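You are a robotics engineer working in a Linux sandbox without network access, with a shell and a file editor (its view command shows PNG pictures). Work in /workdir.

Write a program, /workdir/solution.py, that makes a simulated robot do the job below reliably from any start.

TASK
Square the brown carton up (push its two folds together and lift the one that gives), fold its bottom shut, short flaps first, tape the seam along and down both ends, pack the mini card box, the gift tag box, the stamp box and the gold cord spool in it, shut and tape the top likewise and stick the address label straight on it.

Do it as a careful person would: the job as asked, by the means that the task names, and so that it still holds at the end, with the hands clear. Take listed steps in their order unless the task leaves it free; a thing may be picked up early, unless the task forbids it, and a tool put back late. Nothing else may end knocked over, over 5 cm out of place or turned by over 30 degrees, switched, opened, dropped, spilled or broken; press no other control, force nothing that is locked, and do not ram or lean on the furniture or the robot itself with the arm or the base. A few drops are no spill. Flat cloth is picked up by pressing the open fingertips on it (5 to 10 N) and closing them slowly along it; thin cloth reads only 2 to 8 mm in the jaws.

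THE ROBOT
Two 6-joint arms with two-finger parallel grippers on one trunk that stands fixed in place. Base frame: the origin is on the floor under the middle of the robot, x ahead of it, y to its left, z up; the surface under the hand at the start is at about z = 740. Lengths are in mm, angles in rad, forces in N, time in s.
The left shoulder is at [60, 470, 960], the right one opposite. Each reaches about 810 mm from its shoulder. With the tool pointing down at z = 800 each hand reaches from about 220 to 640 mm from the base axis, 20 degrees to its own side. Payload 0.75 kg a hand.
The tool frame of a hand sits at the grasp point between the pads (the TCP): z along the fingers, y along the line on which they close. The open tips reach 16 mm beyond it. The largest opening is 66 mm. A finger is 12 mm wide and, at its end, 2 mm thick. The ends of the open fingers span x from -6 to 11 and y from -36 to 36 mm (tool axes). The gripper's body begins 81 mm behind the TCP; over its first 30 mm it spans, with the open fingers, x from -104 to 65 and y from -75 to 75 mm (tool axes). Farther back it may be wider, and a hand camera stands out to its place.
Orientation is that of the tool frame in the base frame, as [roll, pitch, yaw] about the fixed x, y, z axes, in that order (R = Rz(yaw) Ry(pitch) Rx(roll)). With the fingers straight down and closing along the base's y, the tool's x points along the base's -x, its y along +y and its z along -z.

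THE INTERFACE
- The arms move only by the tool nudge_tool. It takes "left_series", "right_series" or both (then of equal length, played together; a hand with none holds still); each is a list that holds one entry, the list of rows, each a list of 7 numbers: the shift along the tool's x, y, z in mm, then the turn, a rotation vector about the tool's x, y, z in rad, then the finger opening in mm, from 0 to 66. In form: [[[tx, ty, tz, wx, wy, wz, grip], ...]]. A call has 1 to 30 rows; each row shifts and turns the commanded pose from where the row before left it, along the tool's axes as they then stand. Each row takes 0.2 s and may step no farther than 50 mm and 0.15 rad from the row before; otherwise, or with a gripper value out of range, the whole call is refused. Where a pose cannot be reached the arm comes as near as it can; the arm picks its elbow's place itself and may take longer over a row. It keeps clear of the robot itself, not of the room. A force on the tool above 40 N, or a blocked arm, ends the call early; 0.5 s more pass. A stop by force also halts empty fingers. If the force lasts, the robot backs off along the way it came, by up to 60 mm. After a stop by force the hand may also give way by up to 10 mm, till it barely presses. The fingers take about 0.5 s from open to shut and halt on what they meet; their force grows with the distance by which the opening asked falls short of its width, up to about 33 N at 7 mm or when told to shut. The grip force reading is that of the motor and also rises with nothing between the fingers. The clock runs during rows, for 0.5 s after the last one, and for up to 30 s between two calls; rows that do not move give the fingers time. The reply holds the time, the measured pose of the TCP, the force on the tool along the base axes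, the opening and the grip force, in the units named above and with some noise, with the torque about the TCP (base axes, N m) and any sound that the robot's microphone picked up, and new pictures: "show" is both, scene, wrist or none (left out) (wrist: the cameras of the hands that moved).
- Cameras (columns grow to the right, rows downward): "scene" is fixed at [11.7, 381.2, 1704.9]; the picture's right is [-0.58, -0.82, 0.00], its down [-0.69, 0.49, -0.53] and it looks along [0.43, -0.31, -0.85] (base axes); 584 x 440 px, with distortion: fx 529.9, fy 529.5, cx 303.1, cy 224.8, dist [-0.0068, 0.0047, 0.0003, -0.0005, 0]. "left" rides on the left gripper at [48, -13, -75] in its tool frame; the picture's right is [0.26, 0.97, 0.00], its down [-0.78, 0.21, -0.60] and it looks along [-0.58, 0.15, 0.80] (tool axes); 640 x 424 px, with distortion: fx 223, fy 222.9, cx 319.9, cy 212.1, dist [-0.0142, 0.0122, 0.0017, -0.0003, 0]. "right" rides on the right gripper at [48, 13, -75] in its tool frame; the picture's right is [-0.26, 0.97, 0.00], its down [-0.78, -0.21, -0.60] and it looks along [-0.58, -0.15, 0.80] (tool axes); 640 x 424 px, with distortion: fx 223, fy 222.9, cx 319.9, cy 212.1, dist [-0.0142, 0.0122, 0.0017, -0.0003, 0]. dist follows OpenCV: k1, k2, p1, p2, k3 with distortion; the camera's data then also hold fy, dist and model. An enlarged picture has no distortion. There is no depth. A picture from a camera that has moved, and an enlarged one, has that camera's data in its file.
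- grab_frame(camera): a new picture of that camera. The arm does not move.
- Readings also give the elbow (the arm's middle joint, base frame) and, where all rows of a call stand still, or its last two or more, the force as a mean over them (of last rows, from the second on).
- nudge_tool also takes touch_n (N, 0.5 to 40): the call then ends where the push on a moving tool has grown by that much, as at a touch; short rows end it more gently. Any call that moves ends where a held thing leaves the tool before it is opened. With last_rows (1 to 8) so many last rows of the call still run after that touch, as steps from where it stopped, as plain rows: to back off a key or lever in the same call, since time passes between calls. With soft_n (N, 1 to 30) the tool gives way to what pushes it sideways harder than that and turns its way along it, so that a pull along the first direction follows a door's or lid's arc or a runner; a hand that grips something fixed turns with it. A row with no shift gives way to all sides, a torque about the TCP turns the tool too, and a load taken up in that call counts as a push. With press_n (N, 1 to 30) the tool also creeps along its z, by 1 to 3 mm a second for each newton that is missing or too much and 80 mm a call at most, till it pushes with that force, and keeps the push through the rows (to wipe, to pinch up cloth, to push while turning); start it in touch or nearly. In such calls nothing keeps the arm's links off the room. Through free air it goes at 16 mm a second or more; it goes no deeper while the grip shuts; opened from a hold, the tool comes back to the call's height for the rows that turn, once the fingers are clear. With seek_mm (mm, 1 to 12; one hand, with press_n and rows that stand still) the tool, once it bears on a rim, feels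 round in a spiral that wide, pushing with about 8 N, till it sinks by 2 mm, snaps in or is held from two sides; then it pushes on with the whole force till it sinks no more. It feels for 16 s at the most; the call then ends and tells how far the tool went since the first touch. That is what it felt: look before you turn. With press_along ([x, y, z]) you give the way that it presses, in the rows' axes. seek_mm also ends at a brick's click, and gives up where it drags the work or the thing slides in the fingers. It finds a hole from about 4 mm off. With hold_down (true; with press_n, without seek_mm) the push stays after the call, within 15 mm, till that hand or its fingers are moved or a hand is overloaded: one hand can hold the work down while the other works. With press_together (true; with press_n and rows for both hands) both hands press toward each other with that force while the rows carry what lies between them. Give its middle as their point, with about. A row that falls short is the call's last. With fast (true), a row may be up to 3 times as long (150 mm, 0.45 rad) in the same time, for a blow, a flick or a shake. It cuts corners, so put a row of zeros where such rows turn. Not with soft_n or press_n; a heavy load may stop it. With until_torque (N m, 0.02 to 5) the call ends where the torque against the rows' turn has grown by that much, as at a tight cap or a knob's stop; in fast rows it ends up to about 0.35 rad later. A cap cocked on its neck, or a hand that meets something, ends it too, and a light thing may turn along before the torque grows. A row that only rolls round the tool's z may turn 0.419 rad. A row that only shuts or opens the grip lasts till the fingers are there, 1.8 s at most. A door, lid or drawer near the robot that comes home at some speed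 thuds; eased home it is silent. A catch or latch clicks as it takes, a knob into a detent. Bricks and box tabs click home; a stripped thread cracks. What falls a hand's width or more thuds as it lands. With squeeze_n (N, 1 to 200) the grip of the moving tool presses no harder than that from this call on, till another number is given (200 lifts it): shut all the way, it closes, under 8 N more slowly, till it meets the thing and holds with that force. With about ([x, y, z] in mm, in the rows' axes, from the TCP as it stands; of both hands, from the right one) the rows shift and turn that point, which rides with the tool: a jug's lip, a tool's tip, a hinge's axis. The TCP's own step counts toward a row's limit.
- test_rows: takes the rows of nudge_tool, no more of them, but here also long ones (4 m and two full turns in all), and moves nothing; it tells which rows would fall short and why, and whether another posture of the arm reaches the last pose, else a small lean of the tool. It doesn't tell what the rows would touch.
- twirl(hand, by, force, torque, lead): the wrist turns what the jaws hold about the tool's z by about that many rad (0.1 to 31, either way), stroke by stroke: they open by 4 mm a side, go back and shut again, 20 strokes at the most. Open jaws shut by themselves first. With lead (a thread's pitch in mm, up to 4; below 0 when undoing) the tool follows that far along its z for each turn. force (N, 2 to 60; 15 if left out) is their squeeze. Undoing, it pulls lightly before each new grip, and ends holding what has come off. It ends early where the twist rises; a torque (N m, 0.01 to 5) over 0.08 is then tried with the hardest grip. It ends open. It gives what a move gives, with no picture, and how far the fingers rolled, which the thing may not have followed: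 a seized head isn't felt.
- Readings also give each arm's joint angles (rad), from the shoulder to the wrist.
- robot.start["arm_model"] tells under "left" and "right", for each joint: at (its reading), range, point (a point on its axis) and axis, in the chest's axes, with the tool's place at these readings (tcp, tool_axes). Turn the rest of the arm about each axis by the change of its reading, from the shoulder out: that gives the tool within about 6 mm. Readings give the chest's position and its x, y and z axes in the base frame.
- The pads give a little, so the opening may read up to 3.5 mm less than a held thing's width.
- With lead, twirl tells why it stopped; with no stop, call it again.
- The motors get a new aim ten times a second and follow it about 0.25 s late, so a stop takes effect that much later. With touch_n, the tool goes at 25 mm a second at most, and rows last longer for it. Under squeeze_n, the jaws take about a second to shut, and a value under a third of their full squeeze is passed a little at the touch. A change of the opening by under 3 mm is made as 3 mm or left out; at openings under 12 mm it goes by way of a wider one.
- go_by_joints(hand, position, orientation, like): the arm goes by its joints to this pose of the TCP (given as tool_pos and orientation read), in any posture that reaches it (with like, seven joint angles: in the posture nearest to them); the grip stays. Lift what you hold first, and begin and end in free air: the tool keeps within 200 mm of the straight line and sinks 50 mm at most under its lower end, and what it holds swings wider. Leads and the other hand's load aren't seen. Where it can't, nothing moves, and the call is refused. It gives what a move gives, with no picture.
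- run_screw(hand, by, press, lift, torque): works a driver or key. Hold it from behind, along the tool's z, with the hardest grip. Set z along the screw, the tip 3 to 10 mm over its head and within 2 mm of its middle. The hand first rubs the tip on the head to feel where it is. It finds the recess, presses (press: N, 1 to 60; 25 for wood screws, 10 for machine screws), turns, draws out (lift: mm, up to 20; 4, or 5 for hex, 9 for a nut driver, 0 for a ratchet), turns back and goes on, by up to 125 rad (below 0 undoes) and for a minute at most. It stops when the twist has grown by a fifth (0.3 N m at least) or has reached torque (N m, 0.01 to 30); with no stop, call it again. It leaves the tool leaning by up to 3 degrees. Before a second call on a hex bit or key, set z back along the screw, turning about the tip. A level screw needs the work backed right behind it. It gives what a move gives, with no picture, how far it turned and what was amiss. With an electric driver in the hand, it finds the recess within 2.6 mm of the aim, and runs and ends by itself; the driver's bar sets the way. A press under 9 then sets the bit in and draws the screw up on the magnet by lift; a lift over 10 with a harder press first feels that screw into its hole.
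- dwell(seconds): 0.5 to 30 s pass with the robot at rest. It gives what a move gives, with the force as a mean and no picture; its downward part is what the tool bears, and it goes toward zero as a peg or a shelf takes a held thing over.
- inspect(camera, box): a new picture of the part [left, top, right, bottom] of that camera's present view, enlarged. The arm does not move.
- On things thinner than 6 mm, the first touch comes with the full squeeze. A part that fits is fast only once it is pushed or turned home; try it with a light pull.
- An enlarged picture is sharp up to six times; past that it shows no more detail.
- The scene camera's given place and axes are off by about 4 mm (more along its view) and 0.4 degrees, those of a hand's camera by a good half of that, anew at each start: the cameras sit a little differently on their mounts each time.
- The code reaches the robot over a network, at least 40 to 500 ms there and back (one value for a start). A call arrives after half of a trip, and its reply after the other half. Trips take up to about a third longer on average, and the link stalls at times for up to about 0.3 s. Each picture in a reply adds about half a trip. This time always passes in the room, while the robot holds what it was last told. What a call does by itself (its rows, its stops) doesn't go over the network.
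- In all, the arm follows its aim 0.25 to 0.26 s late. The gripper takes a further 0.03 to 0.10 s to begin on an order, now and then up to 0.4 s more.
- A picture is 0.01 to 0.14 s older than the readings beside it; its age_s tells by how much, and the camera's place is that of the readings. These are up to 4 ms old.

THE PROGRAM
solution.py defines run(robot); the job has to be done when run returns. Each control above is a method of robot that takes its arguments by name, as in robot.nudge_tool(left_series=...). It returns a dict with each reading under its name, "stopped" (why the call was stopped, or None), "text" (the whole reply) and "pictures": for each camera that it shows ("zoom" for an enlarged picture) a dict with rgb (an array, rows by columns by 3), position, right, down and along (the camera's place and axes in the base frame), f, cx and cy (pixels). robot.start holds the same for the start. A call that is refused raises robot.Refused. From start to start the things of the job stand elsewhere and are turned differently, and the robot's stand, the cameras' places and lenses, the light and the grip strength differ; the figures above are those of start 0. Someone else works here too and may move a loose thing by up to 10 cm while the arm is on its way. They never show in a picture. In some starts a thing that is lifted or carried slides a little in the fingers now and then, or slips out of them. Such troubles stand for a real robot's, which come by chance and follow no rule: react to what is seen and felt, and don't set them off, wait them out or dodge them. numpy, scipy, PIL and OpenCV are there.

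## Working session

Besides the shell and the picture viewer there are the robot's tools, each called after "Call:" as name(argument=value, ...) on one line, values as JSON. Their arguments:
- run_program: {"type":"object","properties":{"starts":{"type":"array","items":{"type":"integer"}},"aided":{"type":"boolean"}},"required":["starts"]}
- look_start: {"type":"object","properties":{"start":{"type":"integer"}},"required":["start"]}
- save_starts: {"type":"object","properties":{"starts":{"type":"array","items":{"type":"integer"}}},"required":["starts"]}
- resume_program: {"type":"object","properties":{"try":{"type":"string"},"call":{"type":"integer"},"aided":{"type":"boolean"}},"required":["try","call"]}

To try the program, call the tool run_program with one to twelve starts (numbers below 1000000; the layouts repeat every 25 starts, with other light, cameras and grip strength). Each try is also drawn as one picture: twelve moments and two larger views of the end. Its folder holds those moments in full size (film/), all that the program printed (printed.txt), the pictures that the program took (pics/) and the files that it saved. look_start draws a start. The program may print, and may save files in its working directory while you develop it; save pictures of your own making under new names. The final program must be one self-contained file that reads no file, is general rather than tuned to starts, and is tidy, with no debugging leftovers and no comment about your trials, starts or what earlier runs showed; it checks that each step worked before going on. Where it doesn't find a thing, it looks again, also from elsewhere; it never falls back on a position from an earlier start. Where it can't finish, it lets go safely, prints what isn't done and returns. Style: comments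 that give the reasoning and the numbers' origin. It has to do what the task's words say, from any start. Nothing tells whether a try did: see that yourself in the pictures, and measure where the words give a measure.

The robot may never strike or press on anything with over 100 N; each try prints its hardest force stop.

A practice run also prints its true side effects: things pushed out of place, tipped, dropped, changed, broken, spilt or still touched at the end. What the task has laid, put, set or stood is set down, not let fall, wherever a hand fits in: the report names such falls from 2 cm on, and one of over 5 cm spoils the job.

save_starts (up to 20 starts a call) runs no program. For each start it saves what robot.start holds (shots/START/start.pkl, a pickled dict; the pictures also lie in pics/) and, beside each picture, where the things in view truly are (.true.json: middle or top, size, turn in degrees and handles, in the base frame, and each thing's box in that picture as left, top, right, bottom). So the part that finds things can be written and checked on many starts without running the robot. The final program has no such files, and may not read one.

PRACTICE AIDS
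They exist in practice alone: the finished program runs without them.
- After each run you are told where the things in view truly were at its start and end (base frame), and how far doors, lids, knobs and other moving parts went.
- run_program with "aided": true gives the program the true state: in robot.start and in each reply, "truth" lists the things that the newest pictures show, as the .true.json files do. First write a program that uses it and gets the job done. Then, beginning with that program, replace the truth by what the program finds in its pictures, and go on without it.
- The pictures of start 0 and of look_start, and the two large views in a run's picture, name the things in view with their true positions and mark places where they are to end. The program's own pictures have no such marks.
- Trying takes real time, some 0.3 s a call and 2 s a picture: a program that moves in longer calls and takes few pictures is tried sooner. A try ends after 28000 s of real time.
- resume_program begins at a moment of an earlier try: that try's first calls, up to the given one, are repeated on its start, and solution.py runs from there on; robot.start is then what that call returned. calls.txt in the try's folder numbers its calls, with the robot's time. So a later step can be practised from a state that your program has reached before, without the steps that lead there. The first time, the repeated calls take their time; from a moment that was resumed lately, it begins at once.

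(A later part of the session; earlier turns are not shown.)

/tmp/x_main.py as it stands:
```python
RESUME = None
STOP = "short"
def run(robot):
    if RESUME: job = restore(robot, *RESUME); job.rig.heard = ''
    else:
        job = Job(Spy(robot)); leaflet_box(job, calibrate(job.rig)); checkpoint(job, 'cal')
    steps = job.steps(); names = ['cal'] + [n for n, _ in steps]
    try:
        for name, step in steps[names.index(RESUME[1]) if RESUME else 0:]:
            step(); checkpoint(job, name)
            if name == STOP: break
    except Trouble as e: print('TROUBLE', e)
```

```bash
cd /workdir && sed -n 330,580p src/h_job.py
```

```text
        for h, (wall, angles, asides) in moves.items():
            first, last = angles[0], angles[-1]
            # A finger's sides spread by 21 degrees, so it must lean more than that from the flap to touch with its tip.
            lean = -15 if last < first else 38 - first / (2 if first < 0 else 3)
            rises = (0, -20) if last < first else (0, 20, 35) if last < 130 else (35, 50, 65)
            steep = carton.wall(wall)[:3, :3] @ [-np.tan(lean * DEG), -asides[0] / 80, -1]
            options[h] = [(cost + abs(rise) / 100 + (64 - reach) / 40 + k / 3, (R, rise, reach, aside)) for cost, R in stances(steep, 30, step=15)
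                          for rise in rises for reach in (64, 52) for k, aside in enumerate(asides)]
        if len(moves) == 2:
            return choose_both(self.rig.arms, options, lambda h, c: self.pushing(*moves[h][:2], c), scenes, 0.0)
        (h, move), = moves.items()
        other = self.rig.arms[HANDS[h == "left"]]
        scenes = [scene.beside(arm_balls(other, other.q)) for scene in scenes]
        cost, choice = choose(self.rig.arms[h], options[h], lambda c: self.pushing(*move[:2], c), scenes, 0.0)
        if choice: WHY(self.rig.arms[h], self.pushing(*move[:2], choice), scenes)
        return cost, choice and {h: choice}

    def bend(self, *alternatives, bearing=()):
        """Push flaps with the shut fingertips, by the best of the alternatives (see plan_bend). Returns the hands' paths.

        The flaps of the hands in `bearing` end lying on something, and those hands then hold the carton down.
        """
        rig, carton = self.rig, self.carton
        cost, choices, moves = min(((*self.plan_bend(moves), moves) for moves in alternatives), key=lambda plan: plan[0])
        if choices is None:
            raise Trouble("the hands have no room to fold the flaps")
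        NOTE("bend", cost, *choices.items())
        paths = {}
        for h, (wall, angles, _) in moves.items():
            inward, start, reach = np.sign(angles[-1] - angles[0]), carton.folds[0, wall] / DEG, choices[h][2]
            forces = [HOLD_DOWN if h in bearing and a == angles[-1] else
                      inward * FLAP_SPRING[wall % 2] * np.clip(inward * (a - start), 0, 100) ** 0.5 / reach for a in angles]
            paths[h] = [rig.arms[h].pressing(T, -force * carton.flap(wall, a * DEG)[:3, 0])
                        for T, a, force in zip(self.pushing(wall, angles, choices[h]), angles, forces)]
            rig.arms[h].grip = 0
        self.approach(**{h: p[0] for h, p in paths.items()})
        self.move(speed=45, rest=20, **{h: p[1:] for h, p in paths.items()})
        self.carton = carton.but(folds={wall: angles[-1] * DEG for wall, angles, _ in moves.values()})
        TELL(self, "held")
        return paths

    def let_go(self, paths, walls):
        """Let bent flaps spring back, which they do by about four tenths."""
        self.move(speed=70, **{h: [p[-3], shifted(p[-3] @ pose(-25 * Z), 45 * Z)] for h, p in paths.items()})
        self.carton = self.carton.but(folds={wall: SPRING_BACK * self.carton.folds[0, wall] for wall in walls})
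        self.see_carton()

    def flare(self):
        """Bend the long flaps outward, out of the hand's way. The two pushes cancel, so the carton stays where it is."""
        angles = [10, 0, -15, -30, -45]
        self.let_go(self.bend(*({"left": (wall, angles, [0]), "right": (4 - wall, angles, [0])} for wall in (1, 3))), (1, 3))

    def crease_top(self):
        """Fold the short flaps over the goods. The free one is bent on down, so that it stays level when let go."""
        walls = self.facing(0)
        self.let_go(self.bend({"left": (walls["left"], [-10, 10, 35, 60, 85, 100] + [ON_GOODS] * 3, [0]),
                               "right": (walls["right"], [-10, 10, 35, 60, 85, 105, 125, 145, 162], [0])}, bearing=["left"]), (0, 2))

    def grips(self, hand, wall, asides, cartons, other=None):
        """Cost and tool poses for holding a flap between the pads while the carton passes through these states."""
        scenes = [self.scene(c, stubs=[wall], other=other) for c in cartons]

        def path(choice):
            aside, slant, side = choice
            poses = [c.flap(wall) @ pose([0, aside, FLAP - 10], axes(rx(slant * DEG) @ -Z, y=side * X)) for c in cartons]
            return [poses[0] @ pose(-45 * Z)] + poses

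        options = [(cost + (slant / 45) ** 2, (aside, slant, side)) for cost, aside in asides for slant in range(-50, 51, 10) for side in (1, -1)]
        cost, choice = choose(self.rig.arms[hand], options, path, scenes[:1] + scenes, 30.0)
        NOTE("grip", hand, wall, cost, choice)
        return cost, choice and path(choice)[1:]

    def fold_short(self, hand):
        """Crease a short bottom flap. The open tube shears more easily than a flap bends, so the other hand holds the far
        long flap, and the first push is near their common corner. The second, nearer to the fold, where the hand has
        room, takes the flap on down into the tube, so that it stays level when let go."""
        rig, carton = self.rig, self.carton
        holder, wall, held = HANDS[hand == "left"], self.facing(0)[hand], 1 if carton.T[0, 1] > 0 else 3
        first, second = [-14, 15, 35, 60, 80, 100], [42, 65, 90, 110, 125, 138, 149]
        W = carton.wall(wall)[:3, :3]
        corner = 1 if held == (wall + 1) % 4 else -1
        hold = self.grips(holder, held, [((80 - a) / 100, corner * a) for a in (40, 60, 80)], [carton])[1]
        if hold is None:
            raise Trouble("the %s hand has no room to hold the carton" % holder)
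        hold = hold[0]
        margins = [box(carton.flap(i), [-10, -LONG / 2, 30], [10, LONG / 2, FLAP + 8]) for i in (1, 3)]
        scenes = [self.scene(carton.but(folds={wall: a * DEG}), more=margins, other=(holder, hold)) for a in first + second]

        def pushing(choice):
            lean, twist, aside, reach = choice
            poses = []
            for a, y, z in [(a, 62, 66) for a in first] + [(a, aside, reach) for a in second]:
                along = W @ [-np.tan(np.interp(a, [0, 149], [32, 0]) * DEG), corner * np.tan(lean * DEG), -1]
                poses.append(tip_pose(at(carton.flap(wall, a * DEG), [BOARD / 2 + 2, corner * y, z]), axes(along, y=rz(twist * DEG) @ W[:, 0])))
            return poses

        options = [(abs(lean - 25) / 30 + (50 - aside) / 30 + (58 - reach) / 12, (lean, twist + half, aside, reach)) for lean in (15, 20, 25, 30)
                   for twist in range(-45, 46, 15) for half in (0, 180) for aside in (50, 42, 34) for reach in (58, 52, 46)]
        choice = self.pick(hand, options, pushing, scenes, "fold a short flap")
        poses = pushing(choice)
        rig.arms[holder].grip, rig.arms[hand].grip = 36, 0
        self.approach(back=45, **{holder: hold, hand: poses[0]})
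        rig.settle(holder, tries=1)
        rig.fingers(squeeze=20, rows=6, **{holder: 0})
        torques = np.r_[np.interp(first, [0, 15, 135], [0, 250, 500]) / 66, np.interp(second, [55, 110, 149], [0, 430, 530]) / choice[-1]]
        forces = [-force * carton.flap(wall, a * DEG)[:3, 0] for a, force in zip(first + second, torques)]
        pushes = [rig.arms[hand].pressing(T, force) for T, force in zip(poses, forces)]
        holds = [rig.arms[holder].pressing(hold, -force * [1, 1, 0]) for force in forces]
        self.move(speed=40, rest=5, **{hand: pushes[1:6], holder: holds[1:6]})
        TELL(self, "first")
        self.move(speed=80, **{hand: [poses[4], poses[3], poses[2], poses[6]], holder: hold})
        self.move(speed=45, rest=25, **{hand: pushes[7:], holder: holds[7:]})
        self.carton = carton.but(folds={wall: np.pi / 2})
        TELL(self, "creased")
        self.move(speed=80, rest=1, **{hand: [poses[-3], poses[-5], poses[-6] @ pose(-80 * Z)], holder: hold})
        rig.fingers(**{holder: 36})
        self.move(speed=80, **{holder: hold @ pose(-45 * Z)})
        self.see_carton()

    def crease_bottom(self):
        """Both short flaps; first the one at the wider corner, since at a narrow one it jams on the held flap."""
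        held = self.carton.wall(1 if self.carton.T[0, 1] > 0 else 3)[:3, 0]
        for hand in sorted(HANDS, key=lambda h: -self.carton.wall(self.facing(0)[h])[:3, 0] @ held):
            self.fold_short(hand)

    def crease_long(self, packed):
        """Fold both long flaps down and let them go. They wedge fast on short flaps that stand 5 degrees above level."""
        rig, walls, S = self.rig, self.facing(1), self.seam_frame()

        def folding(hand, places):
            wall = walls[hand]
            first = self.carton.folds[0, [wall] if packed else [1, 3]].min() / DEG - 8
            sense = np.sign(self.carton.wall(wall)[:3, 1] @ S[:3, 0])
            return wall, [first] + [a for a in (-12, 8, 25, 45, 65, 80, 91) if a > first + 10], [sense * s for s in places]

        if packed:
            # The flap over the pile could not be creased, so the left hand holds it till the first long flap lies on it.
            wall = 0 if self.carton.wall(0)[:3, 0] @ S[:3, 0] < 0 else 2
            first = self.carton.folds[0, wall] / DEG - 8
            sense = np.sign(self.carton.wall(wall)[:3, 1] @ S[:3, 1])
            long_wall, angles, places = folding("right", [0, -15, 15])
            paths = self.bend({"left": (wall, [first, (first + ON_GOODS) / 2] + [ON_GOODS] * len(angles), [38 * sense]),
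                               "right": (long_wall, angles[:1] * 2 + angles, places)}, bearing=HANDS)
            self.move(left=[rig.left.now @ pose(-15 * Z), rig.left.now @ pose(-110 * Z)], speed=80)
            self.carton = self.carton.but(folds={wall: np.pi / 2})
            paths |= self.bend({"left": folding("left", [0, -20, 20])})
        else:
            paths = self.bend({h: folding(h, [0]) for h in HANDS})
        self.let_go(paths, (1, 3))

    def hold_shut(self):
        """Press both creased long flaps down with the left hand, a fingertip on each, clear of where the tape begins."""
        rig, left, S = self.rig, self.rig.left, self.seam_frame()
        R = min((axes(S[:3, :3] @ [np.sin(40 * DEG), 0, -np.cos(40 * DEG)], y=s * S[:3, 1]) for s in (1, -1)),
                key=lambda R: abs(left.solve(pose(S[:3, 3], R))[5]))
        rest = self.carton.folds[0, [1, 3]].min() / DEG
        reach = 60.0    # from the folds; the jaws close as these spots near each other, so that the pads need not slide
        for angle in (rest - 12, rest + 8, (rest + 98) / 2, 90):
            T = tip_pose(at(S, [-40, 0, reach * np.cos(angle * DEG)]), R)
            left.grip = min(OPEN, SHORT + BOARD - 2 * reach * np.sin(angle * DEG))
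            if angle < rest:
                self.travel(rest=1, left=shifted(T, 40 * Z))
                self.confirm()
                self.move(left=T, speed=80, rest=1)
                rig.settle("left")
            else:
                self.move(left=left.pressing(T, -2 * FLAP_SPRING[1] * (angle - rest) ** 0.5 / reach * Z - 5 * (angle == 90) * Z), speed=40, rest=1)
        self.carton = self.carton.but(folds=dict.fromkeys(range(4), np.pi / 2))
        self.carton = SEE_CARTON(self, "held shut", self.shots(HANDS + ("scene",), self.carton.outline()), self.carton)

    # -- Tape ---------------------------------------------------------------

    def plan_gun(self, G):
        """The grip, and tool poses from the lying gun to the gun upright in the air; it is tipped up over its nose."""
        nose = at(G, [5, -8, -GUN_HEIGHT])

        def raising(choice, shares=(0.33, 0.65)):
            tilt, lean, elevation, veer = choice
            upright = rotvec(gun_pose(Z, elevation, rz(veer * DEG) @ -G[:3, 0])[:3, :3] @ G[:3, :3].T)
            poses = [turn_about(nose, upright * s) @ G @ gun_grip(tilt) for s in (*shares, 1)]
            return [G @ turn_about([0, 31, -10], lean * DEG * X) @ gun_grip(tilt)] + poses[:-1] + [shifted(poses[-1], [-20, 0, 110])]

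        options = [(abs(tilt) / 15 + lean / 5 + abs(elevation - 45) / 40 + abs(veer + 15) / 50, (tilt, lean, elevation, veer))
                   for tilt in (0, -5, -10) for lean in range(2, 15) for elevation in (45, 60) for veer in (0, -15, -30)]
        choice = self.pick("right", options, raising, self.scene(without=["gun"]), "take up the tape gun", 22.0)
        return gun_grip(choice[0]), raising(choice, np.linspace(0.02 * choice[1], 0.65, 10))

    def bend_wrist(self, flipped):
        """High above the table, let the right wrist go over to its other posture."""
        arm = self.rig.right
        T = pose([400, -380, 1080], axes([0.2, 0.5, -0.8], y=-Y if arm.flipped else Y))
        self.travel(right=T)
        arm.flipped = flipped
        q = arm.solve(T @ pose(R=rz(np.pi)))
        self.ran(any(self.rig.jump("right", q) and np.abs(arm.q - q).max() < 0.15 for _ in range(3)))

    def see_gun(self):
        self.travel(rest=2, right=self.vantage("right", at(self.G, GUN_MIDDLE), -150, 62, 340))
        SEE_GUN(self, "gun", self.shots(("right", "scene"), box_corners(gun_boxes(self.G))))

    def take_gun(self):
        rig, arm = self.rig, self.rig.right
        arm.grip = 44
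        if not arm.flipped:
            self.bend_wrist(True)
        self.travel(rest=2, right=self.plan_gun(self.G)[1][0] @ pose(-90 * Z))
        SEE_GUN(self, "gun near", self.shots(["right"], box_corners(gun_boxes(self.G))))
        self.grip, poses = self.plan_gun(self.G)
        self.gun_way = [T @ inv(self.grip) for T in poses]
        self.travel(right=poses[0] @ pose(-90 * Z))
        del self.things["gun"]
        rig.move(right=poses[0] @ pose(-35 * Z), rest=1)
        rig.settle("right")
        rig.move(right=poses[0], speed=60, rest=1)
        rig.settle("right")
        rig.fingers(right=0, squeeze=200)
        middle = at(inv(self.grip), GUN_MIDDLE)
        arm.load = (0.25, middle)
        rig.move(right=poses[1:-1], speed=80, spin=0.4, rest=1)
        arm.load = (0.45, middle)
        arm.carried = np.c_[at(inv(self.grip), gun_balls()[:, :3]), gun_balls()[:, 3:]]
        rig.move(right=poses[-1], speed=80, spin=0.4, rest=1)

    def seam_frame(self):
        """Frame on the middle of the shut end, with x along the seam and away from the robot."""
        T = self.carton.T
        return pose(T[:3, 3] + (WALL_HALF[1] + BOARD) * Z, axes(Z, x=T[:3, 0] * np.sign(T[0, 0])))

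    def gun_aim(self, S, along, up, elevation, push_along=0.0, push_up=0.0):
        """The aim that has the roller's middle at this place of the seam frame, pushing with this force."""
        G = gun_pose(at(S, [along, 0, up]), elevation, -S[:3, 0])
        force = S[:3, :3] @ [push_along, 0, push_up]
        # Beyond 0.4 N m the handle prises the jaws apart, and the gun turns in them by 25 degrees for each N m.
        held = at(G, GUN_HELD)
        torque = G[:3, 2] @ (np.cross(G[:3, 3] - held, -force) + np.cross(at(G, GUN_MIDDLE) - held, -4.4 * Z)) / 1000
        T = G @ turn_about(GUN_HELD, -np.sign(torque) * max(0.0, abs(torque) - 0.4) * 25 * DEG * Z) @ self.grip
        return self.rig.right.pressing(T, force, at(inv(T), G[:3, 3]))

    def tape(self):
        rig, left = self.rig, self.rig.left
        S = self.seam_frame()

        def go(*stops, speed=40):
            rig.move(right=[self.gun_aim(S, *stop) for stop in stops], speed=speed, rest=1)
            if TRACE: TELL(self, str(stops[-1])); gfix(self, False, False)

        self.travel(right=self.gun_aim(S, 160, 40, 102))
        for _ in range(2):
            rig.move(right=self.gun_aim(S, 145, 25, 102), rest=1)
            rig.settle("right")
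            SEE_HELD(self, "held gun", self.shots(HANDS + ("scene",), box_corners(gun_boxes(rig.right.now @ inv(self.grip))[:5])))
```

```bash
cd /workdir && sed -n 580,802p src/h_job.py
```

```text
            SEE_HELD(self, "held gun", self.shots(HANDS + ("scene",), box_corners(gun_boxes(rig.right.now @ inv(self.grip))[:5])))
        rig.move(right=self.gun_aim(S, 145, -45, 108), rest=1)
        rig.settle("right")
        go((125, -45, 108, -4), (125, -45, 108, -5.5))
        go((125, -8, 108, -5.5))
        go((125, 0, 105, -2.5), (124, 10, 102, -1.5), (118, 19, 102, -0.5), (102, 19, 100))
        go((100, 12, 100, 0, -7), (20, 12, 95, 0, -7))
        rig.move(left=[left.now @ pose(-15 * Z), shifted(left.now @ pose(-30 * Z), S[:3, :3] @ [-10, 70, 30])], speed=80, rest=1)
        left.grip = 0
        R = self.pick("left", stances(S[:3, :3] @ [0, -1, -1], 20), lambda R: [tip_pose(at(S, [30, 55, 2]), R)],
                      self.scene(without=["carton"], other=("right", None)), "hold the carton")
        hold = tip_pose(at(S, [30, 55, 2]), R)
        rig.move(left=[hold @ pose(-50 * Z), shifted(hold, 10 * Z), left.pressing(hold, -14 * Z)], speed=100, rest=1)
        go((-40, 12, 80, 0, -7), (-108, 12, 50, 0, -7), speed=60)
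        go((-122, 12, 45, 0, -5), (-145, 10, 35), (-145, -10, 30), (-138, -38, 30))
        go((-125, -38, 30, 2.5), (-125, -38, 30, 5))
        go((-125, -52, 30, 5))
        NOTE("heard", rig.heard)
        rig.heard = ""
        for elevation in (44, 48, 52, 56, 60, 64):
            go((-125 - (elevation - 44) / 5, -52, elevation, 5))
            if "snap" in rig.heard:
                break
        go((-170, -50, 50), (-170, 60, 60), speed=80)
        rig.move(left=[hold, hold @ pose(-60 * Z)], speed=60)
        NOTE("heard", rig.heard)

    def put_gun(self):
        rig, arm = self.rig, self.rig.right
        poses = [G @ self.grip for G in self.gun_way]
        self.travel(right=poses[-1])
        rig.move(right=poses[-2], speed=80, spin=0.4)
        arm.load, arm.carried = (0.25, arm.load[1]), None
        rig.move(right=poses[-3::-1], speed=80, spin=0.4, rest=1)
        arm.load = None
        rig.fingers(right=44)
        rig.move(right=poses[0] @ pose(-90 * Z), speed=100)
        self.things["gun"] = gun_boxes(self.G)

    # -- Goods --------------------------------------------------------------

    def see_goods(self):
        points = box_corners([b for name in self.goods for b in self.things[name]])
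        self.travel(rest=2, left=self.vantage("left", points.mean(0), 160, 62, 340))
        SEE_GOODS(self, "goods", self.shots(("left", "scene"), points))

    def pack(self, name):
        """Set one of the goods down in its corner of the carton."""
        rig, arm, carton = self.rig, self.rig.left, self.carton
        size, (along, aside, height) = np.array(GOODS[name][0], float), GOODS[name][1]
        G = self.goods[name]
        near = np.sign(carton.T[:3, 0] @ (arm.chain.shoulder - carton.T[:3, 3]))
        slot = carton.T @ pose([near * along, aside, BOARD - WALL_HALF[0] + height], rz(np.pi * (near * along < 0)))
        outward = np.sign(near * along * aside)

        def carrying(choice):
            spin, offset, lean, tilt = choice
            grip = tip_pose([offset, 0, size[2] - 15], axes(ry(-lean * DEG) @ -Z, x=X))
            take = G @ pose(R=rz(spin * DEG)) @ grip
            # The hand's rail is nearly as wide as the carton, so the hand leans till the rail is in the middle.
            put = slot @ turn_about([0, -outward * size[1] / 2, 0], outward * tilt * DEG * X) @ grip
            return [take, take @ pose(-60 * Z)] + [shifted(put, up * Z) for up in (190 - height, 120, 80, 40, 0)]

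        spins = range(0, 360, 30) if size[0] == size[1] else (0, 180)
        options = [(abs(offset) / 25 + lean / 60 + abs(tilt - 14) / 10, (spin, offset, lean, tilt)) for spin in spins
                   for offset in ((0,) if size[0] == size[1] else (-14, 0, 14)) for lean in (0, 8, 16, 24) for tilt in (10, 14, 18, 22)]
        width = min(OPEN, size[1] + 14)
        scene = self.scene(without=[name, "tray"])
        cost, choice = choose(arm, options, carrying, scene, width, steady=False)
        NOTE("pack", name, cost, choice); WHY(arm, carrying(choice), scene, width)
        take, over, above, *_, put = carrying(choice)
        arm.grip = OPEN
        self.travel(rest=2, left=over)
        SEE_GOODS(self, "good near " + name, self.shots(["left"], box_corners(self.things[name])))
        rig.move(left=take @ pose(-25 * Z), rest=1)
        rig.settle("left")
        rig.move(left=take, speed=60, rest=1)
        rig.fingers(left=0, squeeze=10, rows=6)
        del self.things[name], self.goods[name]
        rig.move(left=shifted(take, 70 * Z), speed=100)
        held = inv(take) @ G
        arm.grip, arm.carried = 0, np.c_[at(held, good_balls(size)[:, :3]), good_balls(size)[:, 3:]]
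        self.travel(left=above)
        rig.settle("left")
        SEE_PACKED(self, "above " + name, self.shots(HANDS, None))
        rig.move(left=shifted(put, 25 * Z), speed=110, rest=1)
        rig.settle("left", tries=1)
        rig.move(left=put, speed=50, rest=1)
        rig.fingers(left=width)
        arm.carried = None
        rig.move(left=[shifted(put, 30 * Z), above], speed=120, rest=2)
        SEE_PACKED(self, "packed " + name, self.shots(HANDS, self.carton.outline()))
        GOOD(self, name, "left")

    # -- Label --------------------------------------------------------------

    def see_label(self):
        points = at(self.label, [[x, y, 0] for x in (-20, 140) for y in (-65, 65)])
        self.travel(rest=2, right=self.vantage("right", points.mean(0), 180, 55, 280))
        SEE_LABEL(self, "label", self.shots(("right", "scene"), points))

    def stick_label(self):
        """Pinch the label by the end that sticks out of the feeder, and lay it on the right long flap, free end first."""
        rig, left, right, S = self.rig, self.rig.left, self.rig.right, self.seam_frame()
        pinch = np.array([13.0, 0, 0])
        free = LABEL[0] - pinch[0]

        def holding(frame, pitch, slant, side):
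            return frame @ turn_about(pinch, pitch * DEG * Y) @ tip_pose(pinch, axes(level(slant * DEG), y=side * Z))

        def place(slant):
            """Frame of the label on the carton; it points the way that has the hand come from the right."""
            return S @ pose([0, -LABEL[1] / 2 - 2, 0], rz(np.pi * (slant < 0))) @ pose(-LABEL[0] / 2 * X)

        def hanging(pitch):
            return (pitch + 16 * np.cos(pitch * DEG)) * DEG

        def laying(choice):
            """The hand goes round the label's free end, which stays put. It ends 16 mm up, with the label curving down to
            the flap in an arc, and 4 mm of slack."""
            _, pitch, slant, side = choice
            p = pitch * DEG
            flat = free - 16 * (p - np.sin(p)) / (1 - np.cos(p)) - 4
            arc = np.linspace([free, hanging(pitch)], [np.hypot(flat, 16), np.arctan2(16, flat)], 4)
            return [holding(place(slant) @ pose([free - r * np.cos(a), 0, r * np.sin(a) + up]), pitch, slant, side)
                    for (r, a), up in zip([arc[0], *arc], (30, 0, 0, 0, 0))]

        def taking(choice):
            pitch, _, slant, side = choice
            return [holding(self.label @ pose(d), pitch, slant, side) for d in ([-25, -25 * np.tan(slant * DEG / 2), 0], [0, 0, 0], [12, 0, 50], [15, 0, 140])]

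        options = [((pitch / 35) ** 2 + lay / 30 + abs(abs(slant) - 45) / 40, (pitch, lay, slant, side)) for pitch in (15, 22, 30, 38, 46, 54)
                   for lay in (30, 38, 46) for slant in (-60, -45, -30, -15, 15, 30, 45, 60) for side in (1, -1)]
        cost, choice = choose(right, options, lambda c: taking(c) + laying(c), self.scene(), 8.0, steady=False)
        if choice is None:
            raise Trouble("the right hand has no room to take the label")
        NOTE("label", cost, choice); WHY(right, taking(choice) + laying(choice), self.scene(), 8.0)
        before, take, *lifted = taking(choice)
        right.grip = 18
        self.approach(back=20, right=before)
        rig.settle("right")
        SEE_LABEL(self, "label near", self.shots(["right"], at(self.label, [[x, y, 0] for x in (-20, 120) for y in (-50, 50)])))
        self.move(right=take, speed=30, rest=1)
        rig.fingers(right=0, squeeze=15, rows=6)
        self.move(right=lifted, speed=50, rest=1)
        sheet = inv(lifted[-1]) @ shifted(self.label, self.label[:3, :3] @ [15, 0, 140]) @ turn_about(pinch, hanging(choice[0]) * Y)
        right.carried = np.array([[*at(sheet, [x, y, 0]), 12, 8] for x in (60, 105) for y in (-30, 30)])
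        over, *down = laying(choice)
        self.travel(right=shifted(over, 20 * Z))
        right.carried = None
        self.move(right=over, speed=50, rest=2)
        rig.settle("right")
        SEE_PACKED(self, "label over", self.shots(HANDS, np.vstack([self.carton.outline(), over[:3, 3]])))
        self.move(right=down, speed=25, rest=1)
        LAB(self, "down")
        L = place(choice[2])

        def dabbing(R, spots):
            return [tip_pose(at(L, [*spot, 0]), R) for spot in spots]

        def dab(arm, poses):
            """Wiping would drag the carton along, so the fingertips press spot after spot."""
            self.move(speed=70, **{arm.name: [P for T in poses for P in (
                shifted(T, 7 * Z), arm.pressing(T, -6 * Z), arm.pressing(T, -8 * Z), shifted(T, 7 * Z))]})

        spots = [(104, 0), (104, 24), (104, -24), (80, 0)]
        R = self.pick("left", stances(-Z, 40), lambda R: dabbing(R, spots), self.scene(without=["carton"], other=("right", None)), "press the label")
        *first, hold = dabbing(R, spots)
        left.grip = 0
        self.travel(left=shifted(first[0], 40 * Z))
        dab(left, first)
        self.move(left=[shifted(hold, 7 * Z), left.pressing(hold, -7 * Z)], speed=70, rest=1)
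        rig.fingers(right=8)
        self.move(right=[shifted(down[-1], L[:3, :3] @ d) for d in ([-25, 0, 2], [-45, 0, 15])], speed=30, rest=1)
        LAB(self, "pulled")
        self.move(right=right.aim @ pose(-40 * Z), left=shifted(hold, 60 * Z))
        self.see_carton()
        spots = [(x, 0) for x in np.linspace(106, 7, 8)]
        options = [(cost, R) for cost, R in stances(-Z, 40, closing=L[:3, 1]) if abs(R[2, 1]) < 0.02]
        (_, R), arm = min(((choose(arm, options, lambda R: dabbing(R, spots[::7]), self.scene(without=["carton"]), 56.0), arm)
                           for arm in (left, right)), key=lambda plan: plan[0][0])
        if R is None:
            raise Trouble("the hands have no room to press the label on")
        arm.grip = 18
        self.travel(**{arm.name: shifted(dabbing(R, spots)[0], 30 * Z)})
        dab(arm, dabbing(R, spots))
        rig.fingers(**{arm.name: 56})
        dab(arm, dabbing(R, spots[::-1]))
        self.move(**{arm.name: shifted(arm.aim, 40 * Z)})
        LAB(self, "done")
        self.see_carton()

    # -- The whole job ------------------------------------------------------

    def seal(self, packed):
        self.swing((420, -10), -35)
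        self.crease_long(packed)
        checkpoint(self, "long%d" % packed)
        self.see_gun()
        self.hold_shut()
        self.take_gun()
        self.tape()
        self.put_gun()
        self.bend_wrist(False)
        self.see_carton()

    def turn_over(self):
        self.carton = self.carton.upended()
        self.roll()
        self.stand_up()

    def fill(self):
        self.swing((395, 50), -90)
        self.flare()
        for name in GOODS:
            self.see_goods()
            self.pack(name)

    def steps(self):
        return [("survey", self.survey), ("room", self.make_room), ("square", self.square_up), ("up", self.stand_up),
                ("swung", lambda: self.swing((400, 0), -90)), ("short", self.crease_bottom), ("bottom", lambda: self.seal(False)),
                ("over", self.turn_over), ("filled", self.fill), ("creased", self.crease_top), ("top", lambda: self.seal(True)),
                ("label", lambda: (self.see_label(), self.stick_label()))]
```

```bash
cd /workdir && cat src/x_dev.py src/x_truth.py src/x_exp.py src/x_main.py b.sh lg.sh ed.py off.py sh1.py
```

```text
import re, pickle, os, sys, json, traceback, time as _time
np.set_printoptions(linewidth=200, suppress=True, precision=2)
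_dbg = []
def DEBUG(d): _dbg.append(d)
class Spy:
    """Counts calls and keeps the newest truth."""
    def __init__(self, robot, n=0):
        self._r, self.n, self.start, self.Refused, self.truth, self.log = robot, n, robot.start, robot.Refused, {}, []
        self.since = {}; self._take(robot.start)
    def _take(self, r):
        self.last = r
        if 'time_s' in r: self.t = r['time_s']
        if r.get('pictures'):
            self.fresh = {t['name']: t for t in r.get('truth') or []}
            self.truth.update(self.fresh); self.since.update(self.fresh)
        else: self.since = {}
    def __getattr__(self, name):
        f = getattr(self._r, name)
        def g(**kw):
            r = f(**kw); self.n += 1; self._take(r)
            extra = [l for l in r['text'].split('\n') if not re.fullmatch(r'stops so far: \d+, the hardest at \d+ N', l) and not l.startswith(('left_', 'right_', 'time_s', 'chest', 'left joints', 'right joints'))]
            if name == 'nudge_tool' and extra: print('   [call %d] %s' % (self.n, ' | '.join(extra)[:300]))
            return r
        return g
def dump(obj):
    if isinstance(obj, (Rig, Arm, Chain, View)) or type(obj).__name__ in ('Job', 'Carton', 'Gun'):
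        return ('#obj', type(obj).__name__, {k: dump(v) for k, v in obj.__dict__.items() if k not in ('robot', 'left', 'right')})
    if isinstance(obj, dict): return {k: dump(v) for k, v in obj.items()}
    if isinstance(obj, (list, tuple)): return type(obj)(dump(v) for v in obj)
    return obj
def undump(d):
    if isinstance(d, tuple) and len(d) == 3 and isinstance(d[0], str) and d[0] == '#obj':
        o = object.__new__(globals()[d[1]]); o.__dict__.update(undump(d[2]))
        if d[1] == 'Arm': o.__dict__.setdefault('flipped', False)
        if d[1] == 'Rig': o.left, o.right = o.arms['left'], o.arms['right']
        return o
    if isinstance(d, dict): return {k: undump(v) for k, v in d.items()}
    if isinstance(d, (list, tuple)): return type(d)(undump(v) for v in d)
    return d

def checkpoint(job, name):
    """Save the state so that a later run can resume here."""
    n = job.rig.robot.n
    pickle.dump(dump(dict(job=job, n=n, truth=job.rig.robot.truth)), open('ck_%s.pkl' % name, 'wb'))
    print('== checkpoint %s at call %d, t=%.1f' % (name, n, job.rig.robot.t))
def restore(robot, run, name):
    d = undump(pickle.load(open('/workdir/runs/%s/ck_%s.pkl' % (run, name), 'rb')))
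    job = d['job']; job.rig.robot = Spy(robot, d['n']); job.rig.robot.truth = d['truth'] | job.rig.robot.truth
    for h, a in job.rig.arms.items():
        was = a.read_q; a.read(robot.start)
        if np.abs(was - a.read_q).max() > 0.01: print('!! resume mismatch', h, was, a.read_q)
    return job
def keep(name, obj): pickle.dump(dump(obj), open(name + '.pkl', 'wb'))
def tell(rig, label='', look=True):
    """Print the carton's true state."""
    if look: rig.look('scene')
    T = rig.robot.fresh; s = label + ' [%d]' % rig.robot.n
    if 'brown carton' in T: c = T['brown carton']; s += ' C %s yaw %s tilt %s' % (c['centre'], c['yaw'], c['tilt'])
    if 'brown carton inside' in T: s += ' in %s' % T['brown carton inside']['top']
    for n, t in sorted(T.items()):
        if 'now' in t and abs(t['now']) > 0.5 and n not in ('brown carton back wall',): s += ' %s=%d' % (''.join(w[0] if w not in ('back',) else 'K' for w in n.split()[2:]), t['now'])
    for h, a in rig.arms.items(): s += ' |%s d%s F%s w%.0f' % (h[0], np.round(a.now[:3, 3] - a.aim[:3, 3]), np.round(a.force), a.width)
    print(s)
def gun_truth(rig):
    t = rig.robot.fresh.get('red tape gun'); return t and {k: t[k] for k in ('centre', 'yaw', 'tilt', 'handles') if k in t}

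import builtins
def print(*a, **k):
    if os.path.basename(sys.argv[0]).startswith('robot_link') or 'robot_link' in str(sys.modules.get('__main__')):
        with open('log.txt', 'a') as f: builtins.print(*a, **k, file=f)
        if not str(a[0] if a else '').startswith(('TROUBLE', 'Not done', 'Done')): return
    builtins.print(*a, **k)

WALLS = ('right', 'back', 'left', 'front')
def sym(c, k):
    """the 4 relabelings of a carton (each is its own inverse)"""
    if k & 1: c = c.upended()
    if k & 2: c = Carton(c.T @ pose(R=rz(np.pi)), c.skew, c.folds[:, [2, 3, 0, 1]])
    return c
def true_carton(guess, T):
    def res(x, c0):
        c = Carton(c0.T @ pose(x[:3], rot(x[3:6] / 100)), c0.skew + x[6] / 100, c0.folds); r = [x * 0.003]
        for i, w in enumerate(WALLS):
            t = T.get('brown carton' if i == 3 else 'brown carton %s wall' % w)
            if t: r.append(c.wall(i)[:3, 3] - t['centre'])
            if t and 'axis' in t: r.append(30 * np.cross(c.T[:3, 2], t['axis']))
            if t and i in (0, 2): r.append([2 * (c.skew / DEG - t['now'])])
            if t and i == 1: r.append([2 * (180 - c.skew / DEG - t['now'])])
            for e, n in enumerate(('bottom', 'top')):
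                t = T.get('brown carton %s %s flap' % (w, n))
                if t: r += [c.flap(i, end=e)[:3, 3] - t['pivot'], 0.5 * (at(c.flap(i, t['now'] * DEG, e), [0, 0, 40]) - t['centre'])]
        return np.concatenate(r)
    fits = [(least_squares(res, np.zeros(7), args=(sym(guess, k),), method='lm' if len(res(np.zeros(7), guess)) > 7 else 'trf'), k) for k in range(4)]
    f, k = min(fits, key=lambda f: f[0].cost + 1e-3 * (f[0].x ** 2).sum()); c0 = sym(guess, k); x = f.x
    c = Carton(c0.T @ pose(x[:3], rot(x[3:6] / 100)), c0.skew + x[6] / 100, c0.folds); seen = np.zeros((2, 4))
    for i, w in enumerate(WALLS):
        for e, n in enumerate(('bottom', 'top')):
            t = T.get('brown carton %s %s flap' % (w, n))
            if t: c.folds[e, i] = t['now'] * DEG; seen[e, i] = 1
    return sym(c, k), sym(Carton(c.T, c.skew, seen), k).folds, f.cost
def cstr(c, seen=np.ones((2, 4))):
    f = lambda e: ','.join('%d' % round(a / DEG) if s else '?' for a, s in zip(c.folds[e], seen[e]))
    return 'K%s hd %.0f up%s skew %.0f F0[%s] F1[%s]' % (np.round(c.T[:3, 3]), heading(c.T[:3, 0]) / DEG, np.round(c.T[2, :3] / DEG), c.skew / DEG, f(0), f(1))
def TELL(job, label, guess=None, look=True):
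    rig = job.rig
    if look: rig.look('scene')
    c, seen, cost = true_carton(guess or job.carton, rig.robot.fresh)
    s = '%s [%d] %s' % (label, rig.robot.n, cstr(c, seen)) + (' cost %.0f' % cost if cost > 12 else '')
    for h, a in rig.arms.items(): s += ' |%s d%s w%.0f' % (h[0], np.round(a.now[:3, 3] - a.aim[:3, 3]), a.width)
    print(re.sub(r'\.(?=[ \]])', '', re.sub(r' +', ' ', s)).replace('[ ', '[').replace('-0 ', '0 ').replace('-0]', '0]'))
    return c
def NOTE(*a):
    def f(v):
        if isinstance(v, np.ndarray) and v.shape == (3, 3): return 'z%s y%s' % (np.round(v[:, 2], 2), np.round(v[:, 1], 2))
        if isinstance(v, tuple): return '(' + ','.join(f(u) for u in v) + ')'
        return '%.2f' % v if isinstance(v, float) else str(v)
    print('  ', *map(f, a))
def true_things(job, T):
    fr = lambda t: pose([*t['centre'][:2], TABLE], rz(t['yaw'] * DEG))
    for n, k, top in (('goods tray', 'tray', 10), ('label feeder', 'feeder', 78), ('shirt basket', 'basket', 125)):
        if n in T: s = np.array(T[n]['size']) / 2; job.things[k] = [box(fr(T[n]), [-s[0], -s[1], 0], [s[0], s[1], top])]
    if 'red tape gun' in T: job.G = fr(T['red tape gun']) @ pose([142, -48.5, 30]); job.things['gun'] = gun_boxes(job.G)
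    if 'address label' in T: a = (T['address label']['yaw'] + 90) * DEG; job.label = pose(np.array(T['address label']['centre']) - 57 * level(a), rz(a))
    job.goods = getattr(job, 'goods', {})
    for n in GOODS:
        if n in T: job.goods[n] = shifted(fr(T[n]), (T[n]['foot_top_z'][0] - TABLE) * Z); job.things[n] = good_boxes(n, job.goods[n])
    if 'brown carton' in T and job.carton is None: job.carton = lying_carton(fr(T['brown carton']), 2 * DEG)
def leaflet_box(job, P):
    m = np.median(P, 0); n = np.linalg.svd(P - m)[2][2]; n *= -np.sign(n[0])
    job.things['leaflet'] = [box(pose(m, axes(n, y=Z)), [-230, -170, -5], [230, 170, 5])]
def WHY(arm, poses, scenes, width=0.0):
    Q = []
    for T in poses: Q.append(arm.solve(T))
    M, r, w = arm_balls(arm, Q, width); out = []
    for k, (m, q) in enumerate(zip(M, Q)):
        sc = scenes if isinstance(scenes, Obstacles) else scenes[k]
        s = r + w - sc.distance(m); i = s.argmax()
        if s[i] > 1 or strain(arm, q) > 0.3: out.append('#%d short %.0f ball%s at%s strain %.1f%s' % (k, s[i], np.round(at(inv(poses[k]), m[i])).astype(int), np.round(m[i]).astype(int), strain(arm, q), np.round(q / DEG).astype(int)))
    for o in out[:4]: print('      ', re.sub(' +', ' ', o))
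def GOOD(job, name, label):
    rig = job.rig; rig.look('left'); t = rig.robot.fresh.get(name); a = rig.left
    print('   ', label, t and (t['centre'], 'in carton', np.round(at(inv(job.carton.T), t['centre'])), t['yaw'], t['tilt'], t['foot_top_z']), 'd', np.round(a.now[:3, 3] - a.aim[:3, 3]), 'w', a.width)
TRACE = True

def LAB(job, label):
    rig = job.rig; rig.look('scene', at(job.seam_frame(), [[i * 130, j * 100, k] for i in (-1, 1) for j in (-1, 1) for k in (-20, 40)])); t = rig.robot.fresh.get('address label'); c = rig.robot.fresh.get('brown carton')
    print('   ', label, rig.robot.n, t and (np.round(at(inv(job.seam_frame()), t['centre'])), t['yaw'], t['tilt'], t['foot_top_z']), c and (c['centre'], c['yaw']), *['%s d%s' % (h[0], np.round(a.now[:3, 3] - a.aim[:3, 3])) for h, a in rig.arms.items()])

def RECORD(job, kind, views, **more):
    rig = job.rig; T = dict(rig.robot.since)
    keep('see_%03d' % rig.robot.n, dict(kind=kind, views=views, truth=T, job=job, **more)); return T
def SEE_CARTON(job, kind, views, guess):
    T = RECORD(job, kind, views, guess=guess)
    c, seen, cost = true_carton(guess, T)
    if kind != 'confirm': print('%s [%d] %s' % (kind, job.rig.robot.n, re.sub(r'\.(?=[ \]])', '', re.sub(' +', ' ', cstr(c, seen)))) + (' cost %.0f' % cost if cost > 12 else ''), 'off %.0f' % np.linalg.norm(c.outline() - guess.outline(), axis=1).max())
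    return c
def _note_moves(job, T):
    for n, t in T.items():
        was = job.__dict__.setdefault('seen_at', {}).get(n)
        if 'carton' not in n and 'centre' in t:
            if was is not None and np.linalg.norm(np.array(t['centre']) - was) > 8: print('   MOVED', n, was, t['centre'])
            job.seen_at[n] = t['centre']
def SEE_ALL(job, views):
    rig = job.rig; T = RECORD(job, 'survey', views); T = rig.robot.truth
    print('   missing', [n for n in ['brown carton', 'goods tray', 'label feeder', 'shirt basket', 'red tape gun', 'address label', *GOODS] if n not in T])
    true_things(job, T); _note_moves(job, T); job.see_carton()
def SEE_GUN(job, kind, views):
    T = RECORD(job, kind, views); T = {n: T[n] for n in T if n == 'red tape gun'}; true_things(job, T); _note_moves(job, T)
def SEE_GOODS(job, kind, views):
    T = RECORD(job, kind, views); T = {n: T[n] for n in T if n in job.goods}; true_things(job, T); _note_moves(job, T)
def SEE_LABEL(job, kind, views):
    T = RECORD(job, kind, views); T = {n: T[n] for n in T if n in ('address label', 'label feeder')}; true_things(job, T); _note_moves(job, T)
def SEE_PACKED(job, kind, views): RECORD(job, kind, views)
def SEE_HELD(job, kind, views):
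    job.rig.robot.fresh = RECORD(job, kind, views); gfix(job)
TRACE = False
def tip(p,z,x=None,y=None): return tip_pose(p,axes(z,x=x,y=y))
def gunpose(p,eps,t=-X):
    a=np.cross(Z,t); return pose(p,axes(a,x=-(np.cos(eps*DEG)*t+np.sin(eps*DEG)*Z)))
def gerr(job):
    rig=job.rig; g=gun_truth(rig); G=rig.right.now@inv(job.grip)
    if g:
        c,h=at(inv(G),g['centre']),at(inv(G),g['handles'][0]); d=c-h
        print('      gun err',np.round(c-[-142,48.5,-1]),'swivel %.1f pry %.1f'%(np.arctan2(d[2],d[0])/DEG,np.arctan2(d[1],d[0])/DEG-10.25),'roller',np.round(G[:3,3]))
def gfix(job,look=False,take=True):
    rig=job.rig
    if look: rig.look('scene')
    g=gun_truth(rig)
    if not g: print('no gun'); return
    H=rig.right.now; P=at(inv(H),[g['centre'],g['handles'][0]]); P0=np.array([[-142,48.5,-1],[-236,33,-1]]); g0=gun_grip(0)
    def f(x):
        G=inv(g0)@pose(x[:3])@turn_about(GUN_HELD,[0,x[3]/100,x[4]/100]); return G
    x=least_squares(lambda x:np.r_[(at(f(x),P0)-P).ravel(),x[:3]*.1],np.zeros(5)).x
    job.grip=inv(f(x)) if take else job.grip; c=job.carton; far=c.T[:3,0]*np.sign(c.T[0,0]); F=pose(c.T[:3,3],axes(Z,x=far)); G=inv(F)@H@f(x)
    print('      gun t%.0f'%rig.robot.t,np.round(x[:3]),'swivel %.1f pry %.1f'%(-x[3]/100/DEG,x[4]/100/DEG),'roller',np.round(G[:3,3]),'axis',np.round(G[:3,2]/DEG),'elev %.0f'%(np.arctan2(-G[2,0],G[0,0])/DEG),'F',rig.right.force)
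RESUME = None
STOP = None
def run(robot):
    if RESUME: job = restore(robot, *RESUME); job.rig.heard = ''
    else:
        job = Job(Spy(robot)); leaflet_box(job, calibrate(job.rig)); checkpoint(job, 'cal')
    steps = job.steps(); names = ['cal'] + [n for n, _ in steps]
    try:
        for name, step in steps[names.index(RESUME[1]) if RESUME else 0:]:
            step(); checkpoint(job, name)
            if name == STOP: break
    except Trouble as e: print('TROUBLE', e)
python3 build.py a_geom.py b_kin.py c_rig.py d_cal.py e_plan.py f_things.py h_job.py x_dev.py x_truth.py x_exp.py x_main.py
for d in runs/$1*; do echo "#### $d"; grep -v 'pick look\|  grip ' $d/log.txt | cut -c1-${2:-150} | sed 's/== checkpoint/==/; s/  */ /g'; done
# tiny editing helper: exec(open('ed.py').read()); op('src/x.py'); rep(a,b); swap(a,b,new); wr()
def op(p):
    global s,_p
    _p=p; s=open('/workdir/'+p).read()
def wr(): open('/workdir/'+_p,'w').write(s)
def rep(a,b,n=1):
    global s
    assert s.count(a)>=1,a
    s=s.replace(a,b) if n==0 else s.replace(a,b,n)
def swap(a,b,new):
    global s
    i=s.index(a); j=s.index(b,i) if b else len(s); s=s[:i]+new+s[j:]
# offline access to the library
import os
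for _p in sorted(os.listdir('/workdir/src')):
    if _p.endswith('.py') and (_p[0]<'x' or _p in('x_dev.py','x_truth.py','x_exp.py')): exec(compile(open('/workdir/src/'+_p).read(),'/workdir/src/'+_p,'exec'))
def load(p): return undump(pickle.load(open(p,'rb')))
def save(name,ims,cols=3,scale=1):
    H=max(i.shape[0] for i in ims); W=max(i.shape[1] for i in ims)
    ims=[cv2.copyMakeBorder(i,0,H-i.shape[0],0,W-i.shape[1],0) for i in ims]
    while len(ims)%cols: ims.append(np.zeros((H,W,3),np.uint8))
    m=np.vstack([np.hstack(ims[i:i+cols]) for i in range(0,len(ims),cols)])
    if scale!=1: m=cv2.resize(m,None,fx=scale,fy=scale,interpolation=cv2.INTER_AREA if scale<1 else cv2.INTER_CUBIC)
    cv2.imwrite('/workdir/v/'+name+'.png',m[:,:,::-1])
def dots(im,uv,c=(0,255,255),r=1):
    for u in np.reshape(uv,(-1,2)):
        if abs(u).max()<3e3: cv2.circle(im,(int(u[0]*16),int(u[1]*16)),int(r*16),c,-1,cv2.LINE_AA,4)
import glob
if 'Job' not in globals():
    class Job: pass
def pic(path,rig,name):
    from dv import loadpic
    p=loadpic(path)
    if name=='scene': return View(p,rig.scene_pose,name)
    a=rig.arms[name]; q=a.chain.inverse(camera_pose(p)@inv(a.camera),flip=False)
    return View(p,a.chain.forward(q+a.offset)@a.camera@a.mount,name)
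def rect(v,T,xr,yr,st=0.5,grid=20):
    """view drawn on the x-y plane of T, with a grid"""
    u,w=np.meshgrid(np.arange(xr[0],xr[1],st),np.arange(yr[1],yr[0],-st)); im=sample(v.rgb,v.project(at(T,np.stack([u,w,0*u],-1)))).copy()
    ov=im.copy()
    for x in range(int(np.ceil(xr[0]/grid))*grid,xr[1],grid):
        c=int((x-xr[0])/st); ov[:,c]=(0,255,255); cv2.putText(im,str(x),(c+1,10),0,0.33,(255,255,255),1)
    for y in range(int(np.ceil((yr[0]+1)/grid))*grid,yr[1]+1,grid):
        c=int((yr[1]-y)/st); ov[c]=(0,255,255); cv2.putText(im,str(y),(1,c-1),0,0.33,(255,255,255),1)
    return cv2.addWeighted(im,0.75,ov,0.25,0)
# usage: sh1.py out cols scale run:file[:x0,y0,x1,y1] ...
import sys,cv2,numpy as np,glob
out,cols,sc=sys.argv[1],int(sys.argv[2]),float(sys.argv[3]); ims=[]
for a in sys.argv[4:]:
    p=a.split(':'); f=sorted(glob.glob('/workdir/runs/%s*/pics/%s*.png'%(p[0],p[1])))[0]; im=cv2.imread(f); s=sc
    if len(p)>2: x0,y0,x1,y1=map(int,p[2].split(',')); s=sc*im.shape[1]/(x1-x0); im=im[y0:y1,x0:x1]
    im=cv2.resize(im,None,fx=s,fy=s,interpolation=cv2.INTER_AREA if s<1 else cv2.INTER_CUBIC); cv2.putText(im,p[0]+' '+f.split('/')[-1][:-4],(3,14),0,0.45,(0,255,255),1); ims.append(im)
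H=max(i.shape[0] for i in ims); W=max(i.shape[1] for i in ims)
ims=[cv2.copyMakeBorder(i,0,H-i.shape[0],0,W-i.shape[1],0) for i in ims]
while len(ims)%cols: ims.append(np.zeros((H,W,3),np.uint8))
cv2.imwrite('/workdir/v/'+out+'.png',np.vstack([np.hstack(ims[i:i+cols]) for i in range(0,len(ims),cols)]))
```

```bash
cd /workdir && sh lg.sh 060 200; ls runs/060_start0 runs/060_start0/film | head -80
```

```text
#### runs/060_start0
== cal at call 29, t=31.5
 missing ['shirt basket']
carton [37] K[389 58 746] hd -105 up[ 0 57 -0] skew 2 F0[0,0,0,0] F1[0,0,?,?] off 2
== survey at call 37, t=47.1
 room [409. 135.] -104.53 10.85 -> [485. 135.] -86.00 0.00
 slide 0.47 (left,z[ 0. 0. -1.] y[0. 1. 0.]) (right,z[ 0.03 0.17 -0.98] y[-0.98 0.21 0. ])
carton [48] K[489 56 746] hd -88 up[ 0 57 0] skew 2 F0[0,0,0,0] F1[?,?,0,?] off 9
== room at call 48, t=63.3
 pick hold the carton down left 0.17 z[ 0.71 0.03 -0.71] y[-0.71 -0.03 -0.71]
 pick lift the fold right 0.64 (-105,7,-10,1)
 floor -0.81 0.39
 down [ 29.66 -118.29 3.53]
20 [60] K[497 59 769] hd -90 up[0 57 0] skew 19 F0[1,0,-1,0] F1[0,?,?,?] |l d[4 -8 14] w0 |r d[2 -5 -4] w66
138 [63] K[497 191 800] hd -90 up[0 57 0] skew 135 F0[2,0,-1,0] F1[0,?,?,0] |l d[4 -7 14] w0 |r d[5 -1 7] w66
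carton [70] K[497 132 824] hd -90 up[-0 57 -0] skew 88 F0[2,0,-1,?] F1[0,0,0,?] off 19
== square at call 70, t=109.3
carton [84] K[446 137 871] hd -90 up[-0 -0 57] skew 87 F0[2,-1,-1,0] F1[0,?,0,?] off 13
== up at call 84, t=137.2
 swing [400 0]
carton [96] K[402 1 871] hd -90 up[ 0 -0 57] skew 87 F0[2,-1,-1,-1] F1[0,?,0,?] off 3
== swung at call 96, t=160.2
 pick fold a short flap left 2.70 (25,45,42,52)
first [104] K[402 1 871] hd -88 up[0 0 57] skew 88 F0[2,-1,102,-2] F1[?,0,0,?] |l d[2 -5 11] w0 |r d[-4 4 -4] w2
creased [108] K[405 6 871] hd -90 up[0 0 57] skew 85 F0[1,-1,149,-2] F1[?,0,0,?] |l d[-9 -26 16] w0 |r d[-19 24 -1] w2
carton [115] K[410 2 871] hd -90 up[ 0 0 57] skew 88 F0[1,-1,100,-1] F1[0,?,0,?] off 17
 pick fold a short flap right 2.19 (25,135,42,58)
first [123] K[414 3 871] hd -90 up[0 0 57] skew 88 F0[103,0,89,-1] F1[0,0,?,?] |l d[-2 -3 1] w2 |r d[1 4 9] w0
creased [127] K[419 -6 871] hd -88 up[0 0 57] skew 92 F0[152,-1,89,-1] F1[0,0,?,?] |l d[-15 -23 3] w3 |r d[-7 18 11] w0
carton [134] K[420 -1 871] hd -89 up[ 0 -0 57] skew 89 F0[90,-1,89,-1] F1[0,?,0,?] off 19
== short at call 134, t=241.9
 swing [420 -10]
carton [147] K[422 -14 871] hd -35 up[-0 -0 57] skew 88 F0[90,-1,89,-1] F1[?,?,0,1] off 7
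 bend 0.77 (left,(z[-0.18 -0.71 -0.68] y[ 0.71 0.38 -0.59],0,64,-0.00)) (right,(z[ 0.22 0.42 -0.88] y[-0.95 0.3 -0.1 ],0,64,0.00))
held [154] K[380 -67 871] hd -35 up[0 0 57] skew 88 F0[90,2,89,46] F1[0,0,?,?] |l d[0 -1 3] w0 |r d[1 2 5] w0
carton [159] K[381 -66 871] hd -36 up[ 0 -0 57] skew 88 F0[90,2,89,33] F1[0,?,?,1] off 90
== long0 at call 159, t=279.5
 [call 170] stopped in row 9 (left hand): the force on the tool passed its limit at 43 N (the readings are from after the stop); the commanded pose is now the measured one
stopped: stopped in row 9 (left hand): the force on the tool passed its limit at 43 N (the readings are from after the stop); the commanded pose is now the measured one
TROUBLE an arm met something that it should not have
#### runs/060_start4
== cal at call 29, t=35.3
 missing []
carton [37] K[375 78 746] hd -82 up[ 0 57 0] skew 2 F0[0,0,0,0] F1[?,?,0,?] off 1
== survey at call 37, t=56.8
 room [364. 157.] -82.21 26.77 -> [470. 189.] -78.00 1.79
 slide 0.88 (left,z[ 0. 0. -1.] y[0. 1. 0.]) (right,z[ 0.07 0.34 -0.94] y[-0.98 0.2 0. ])
carton [48] K[487 111 746] hd -78 up[ 0 57 0] skew 2 F0[0,0,0,0] F1[?,?,?,?] off 2
== room at call 48, t=74.5
 pick hold the carton down left 0.17 z[ 0.69 0.14 -0.71] y[-0.69 -0.14 -0.71]
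 pick lift the fold right 9.50 (-105,14,20,1)
 #0 short 25 ball[-13 -44 -34] at[ 433 -131 786] strain 0.0[42 42 86 22 37 34]
 #1 short 9 ball[ -8 -39 -9] at[ 429 -116 791] strain 0.0[41 38 89 29 36 28]
 #10 short 2 ball[ 10 -41 -20] at[358 113 876] strain 0.1[57 47 67 69 23 10]
 #11 short 21 ball[ 13 -44 -34] at[349 121 860] strain 0.1[59 52 62 67 22 13]
 floor 0.28 1.89
 down [ 28.01 -119.87 3.25]
20 [60] K[491 110 746] hd -79 up[0 57 0] skew 2 F0[0,0,-2,0] F1[?,0,?,?] |l d[3 -5 14] w0 |r d[0 1 0] w66
138 [63] K[491 110 747] hd -79 up[0 57 0] skew 2 F0[0,0,-2,0] F1[?,?,0,0] |l d[3 -5 13] w0 |r d[-1 0 5] w66
 [call 66] heard: thud
carton [70] K[412 215 746] hd -38 up[ 0 57 -0] skew 2 F0[1,0,?,?] F1[?,-1,0,1] off 259
== square at call 70, t=122.8
TROUBLE the hands have no room to take the carton by a flap
runs/060_start0:
calls.txt
ck_cal.pkl
ck_long0.pkl
ck_room.pkl
ck_short.pkl
ck_square.pkl
ck_survey.pkl
ck_swung.pkl
ck_up.pkl
film
film.png
log.txt
pics
printed.txt
see_033.pkl
see_037.pkl
see_040.pkl
see_048.pkl
see_052.pkl
see_070.pkl
see_074.pkl
see_084.pkl
see_087.pkl
see_096.pkl
see_099.pkl
see_115.pkl
see_118.pkl
see_134.pkl
see_137.pkl
see_147.pkl
see_150.pkl
see_159.pkl
see_162.pkl
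see_165.pkl
solution.py

runs/060_start0/film:
00_0s.png
01_23s.png
02_44s.png
03_70s.png
04_85s.png
05_108s.png
06_133s.png
07_178s.png
08_190s.png
09_230s.png
10_261s.png
11_295s.png
```

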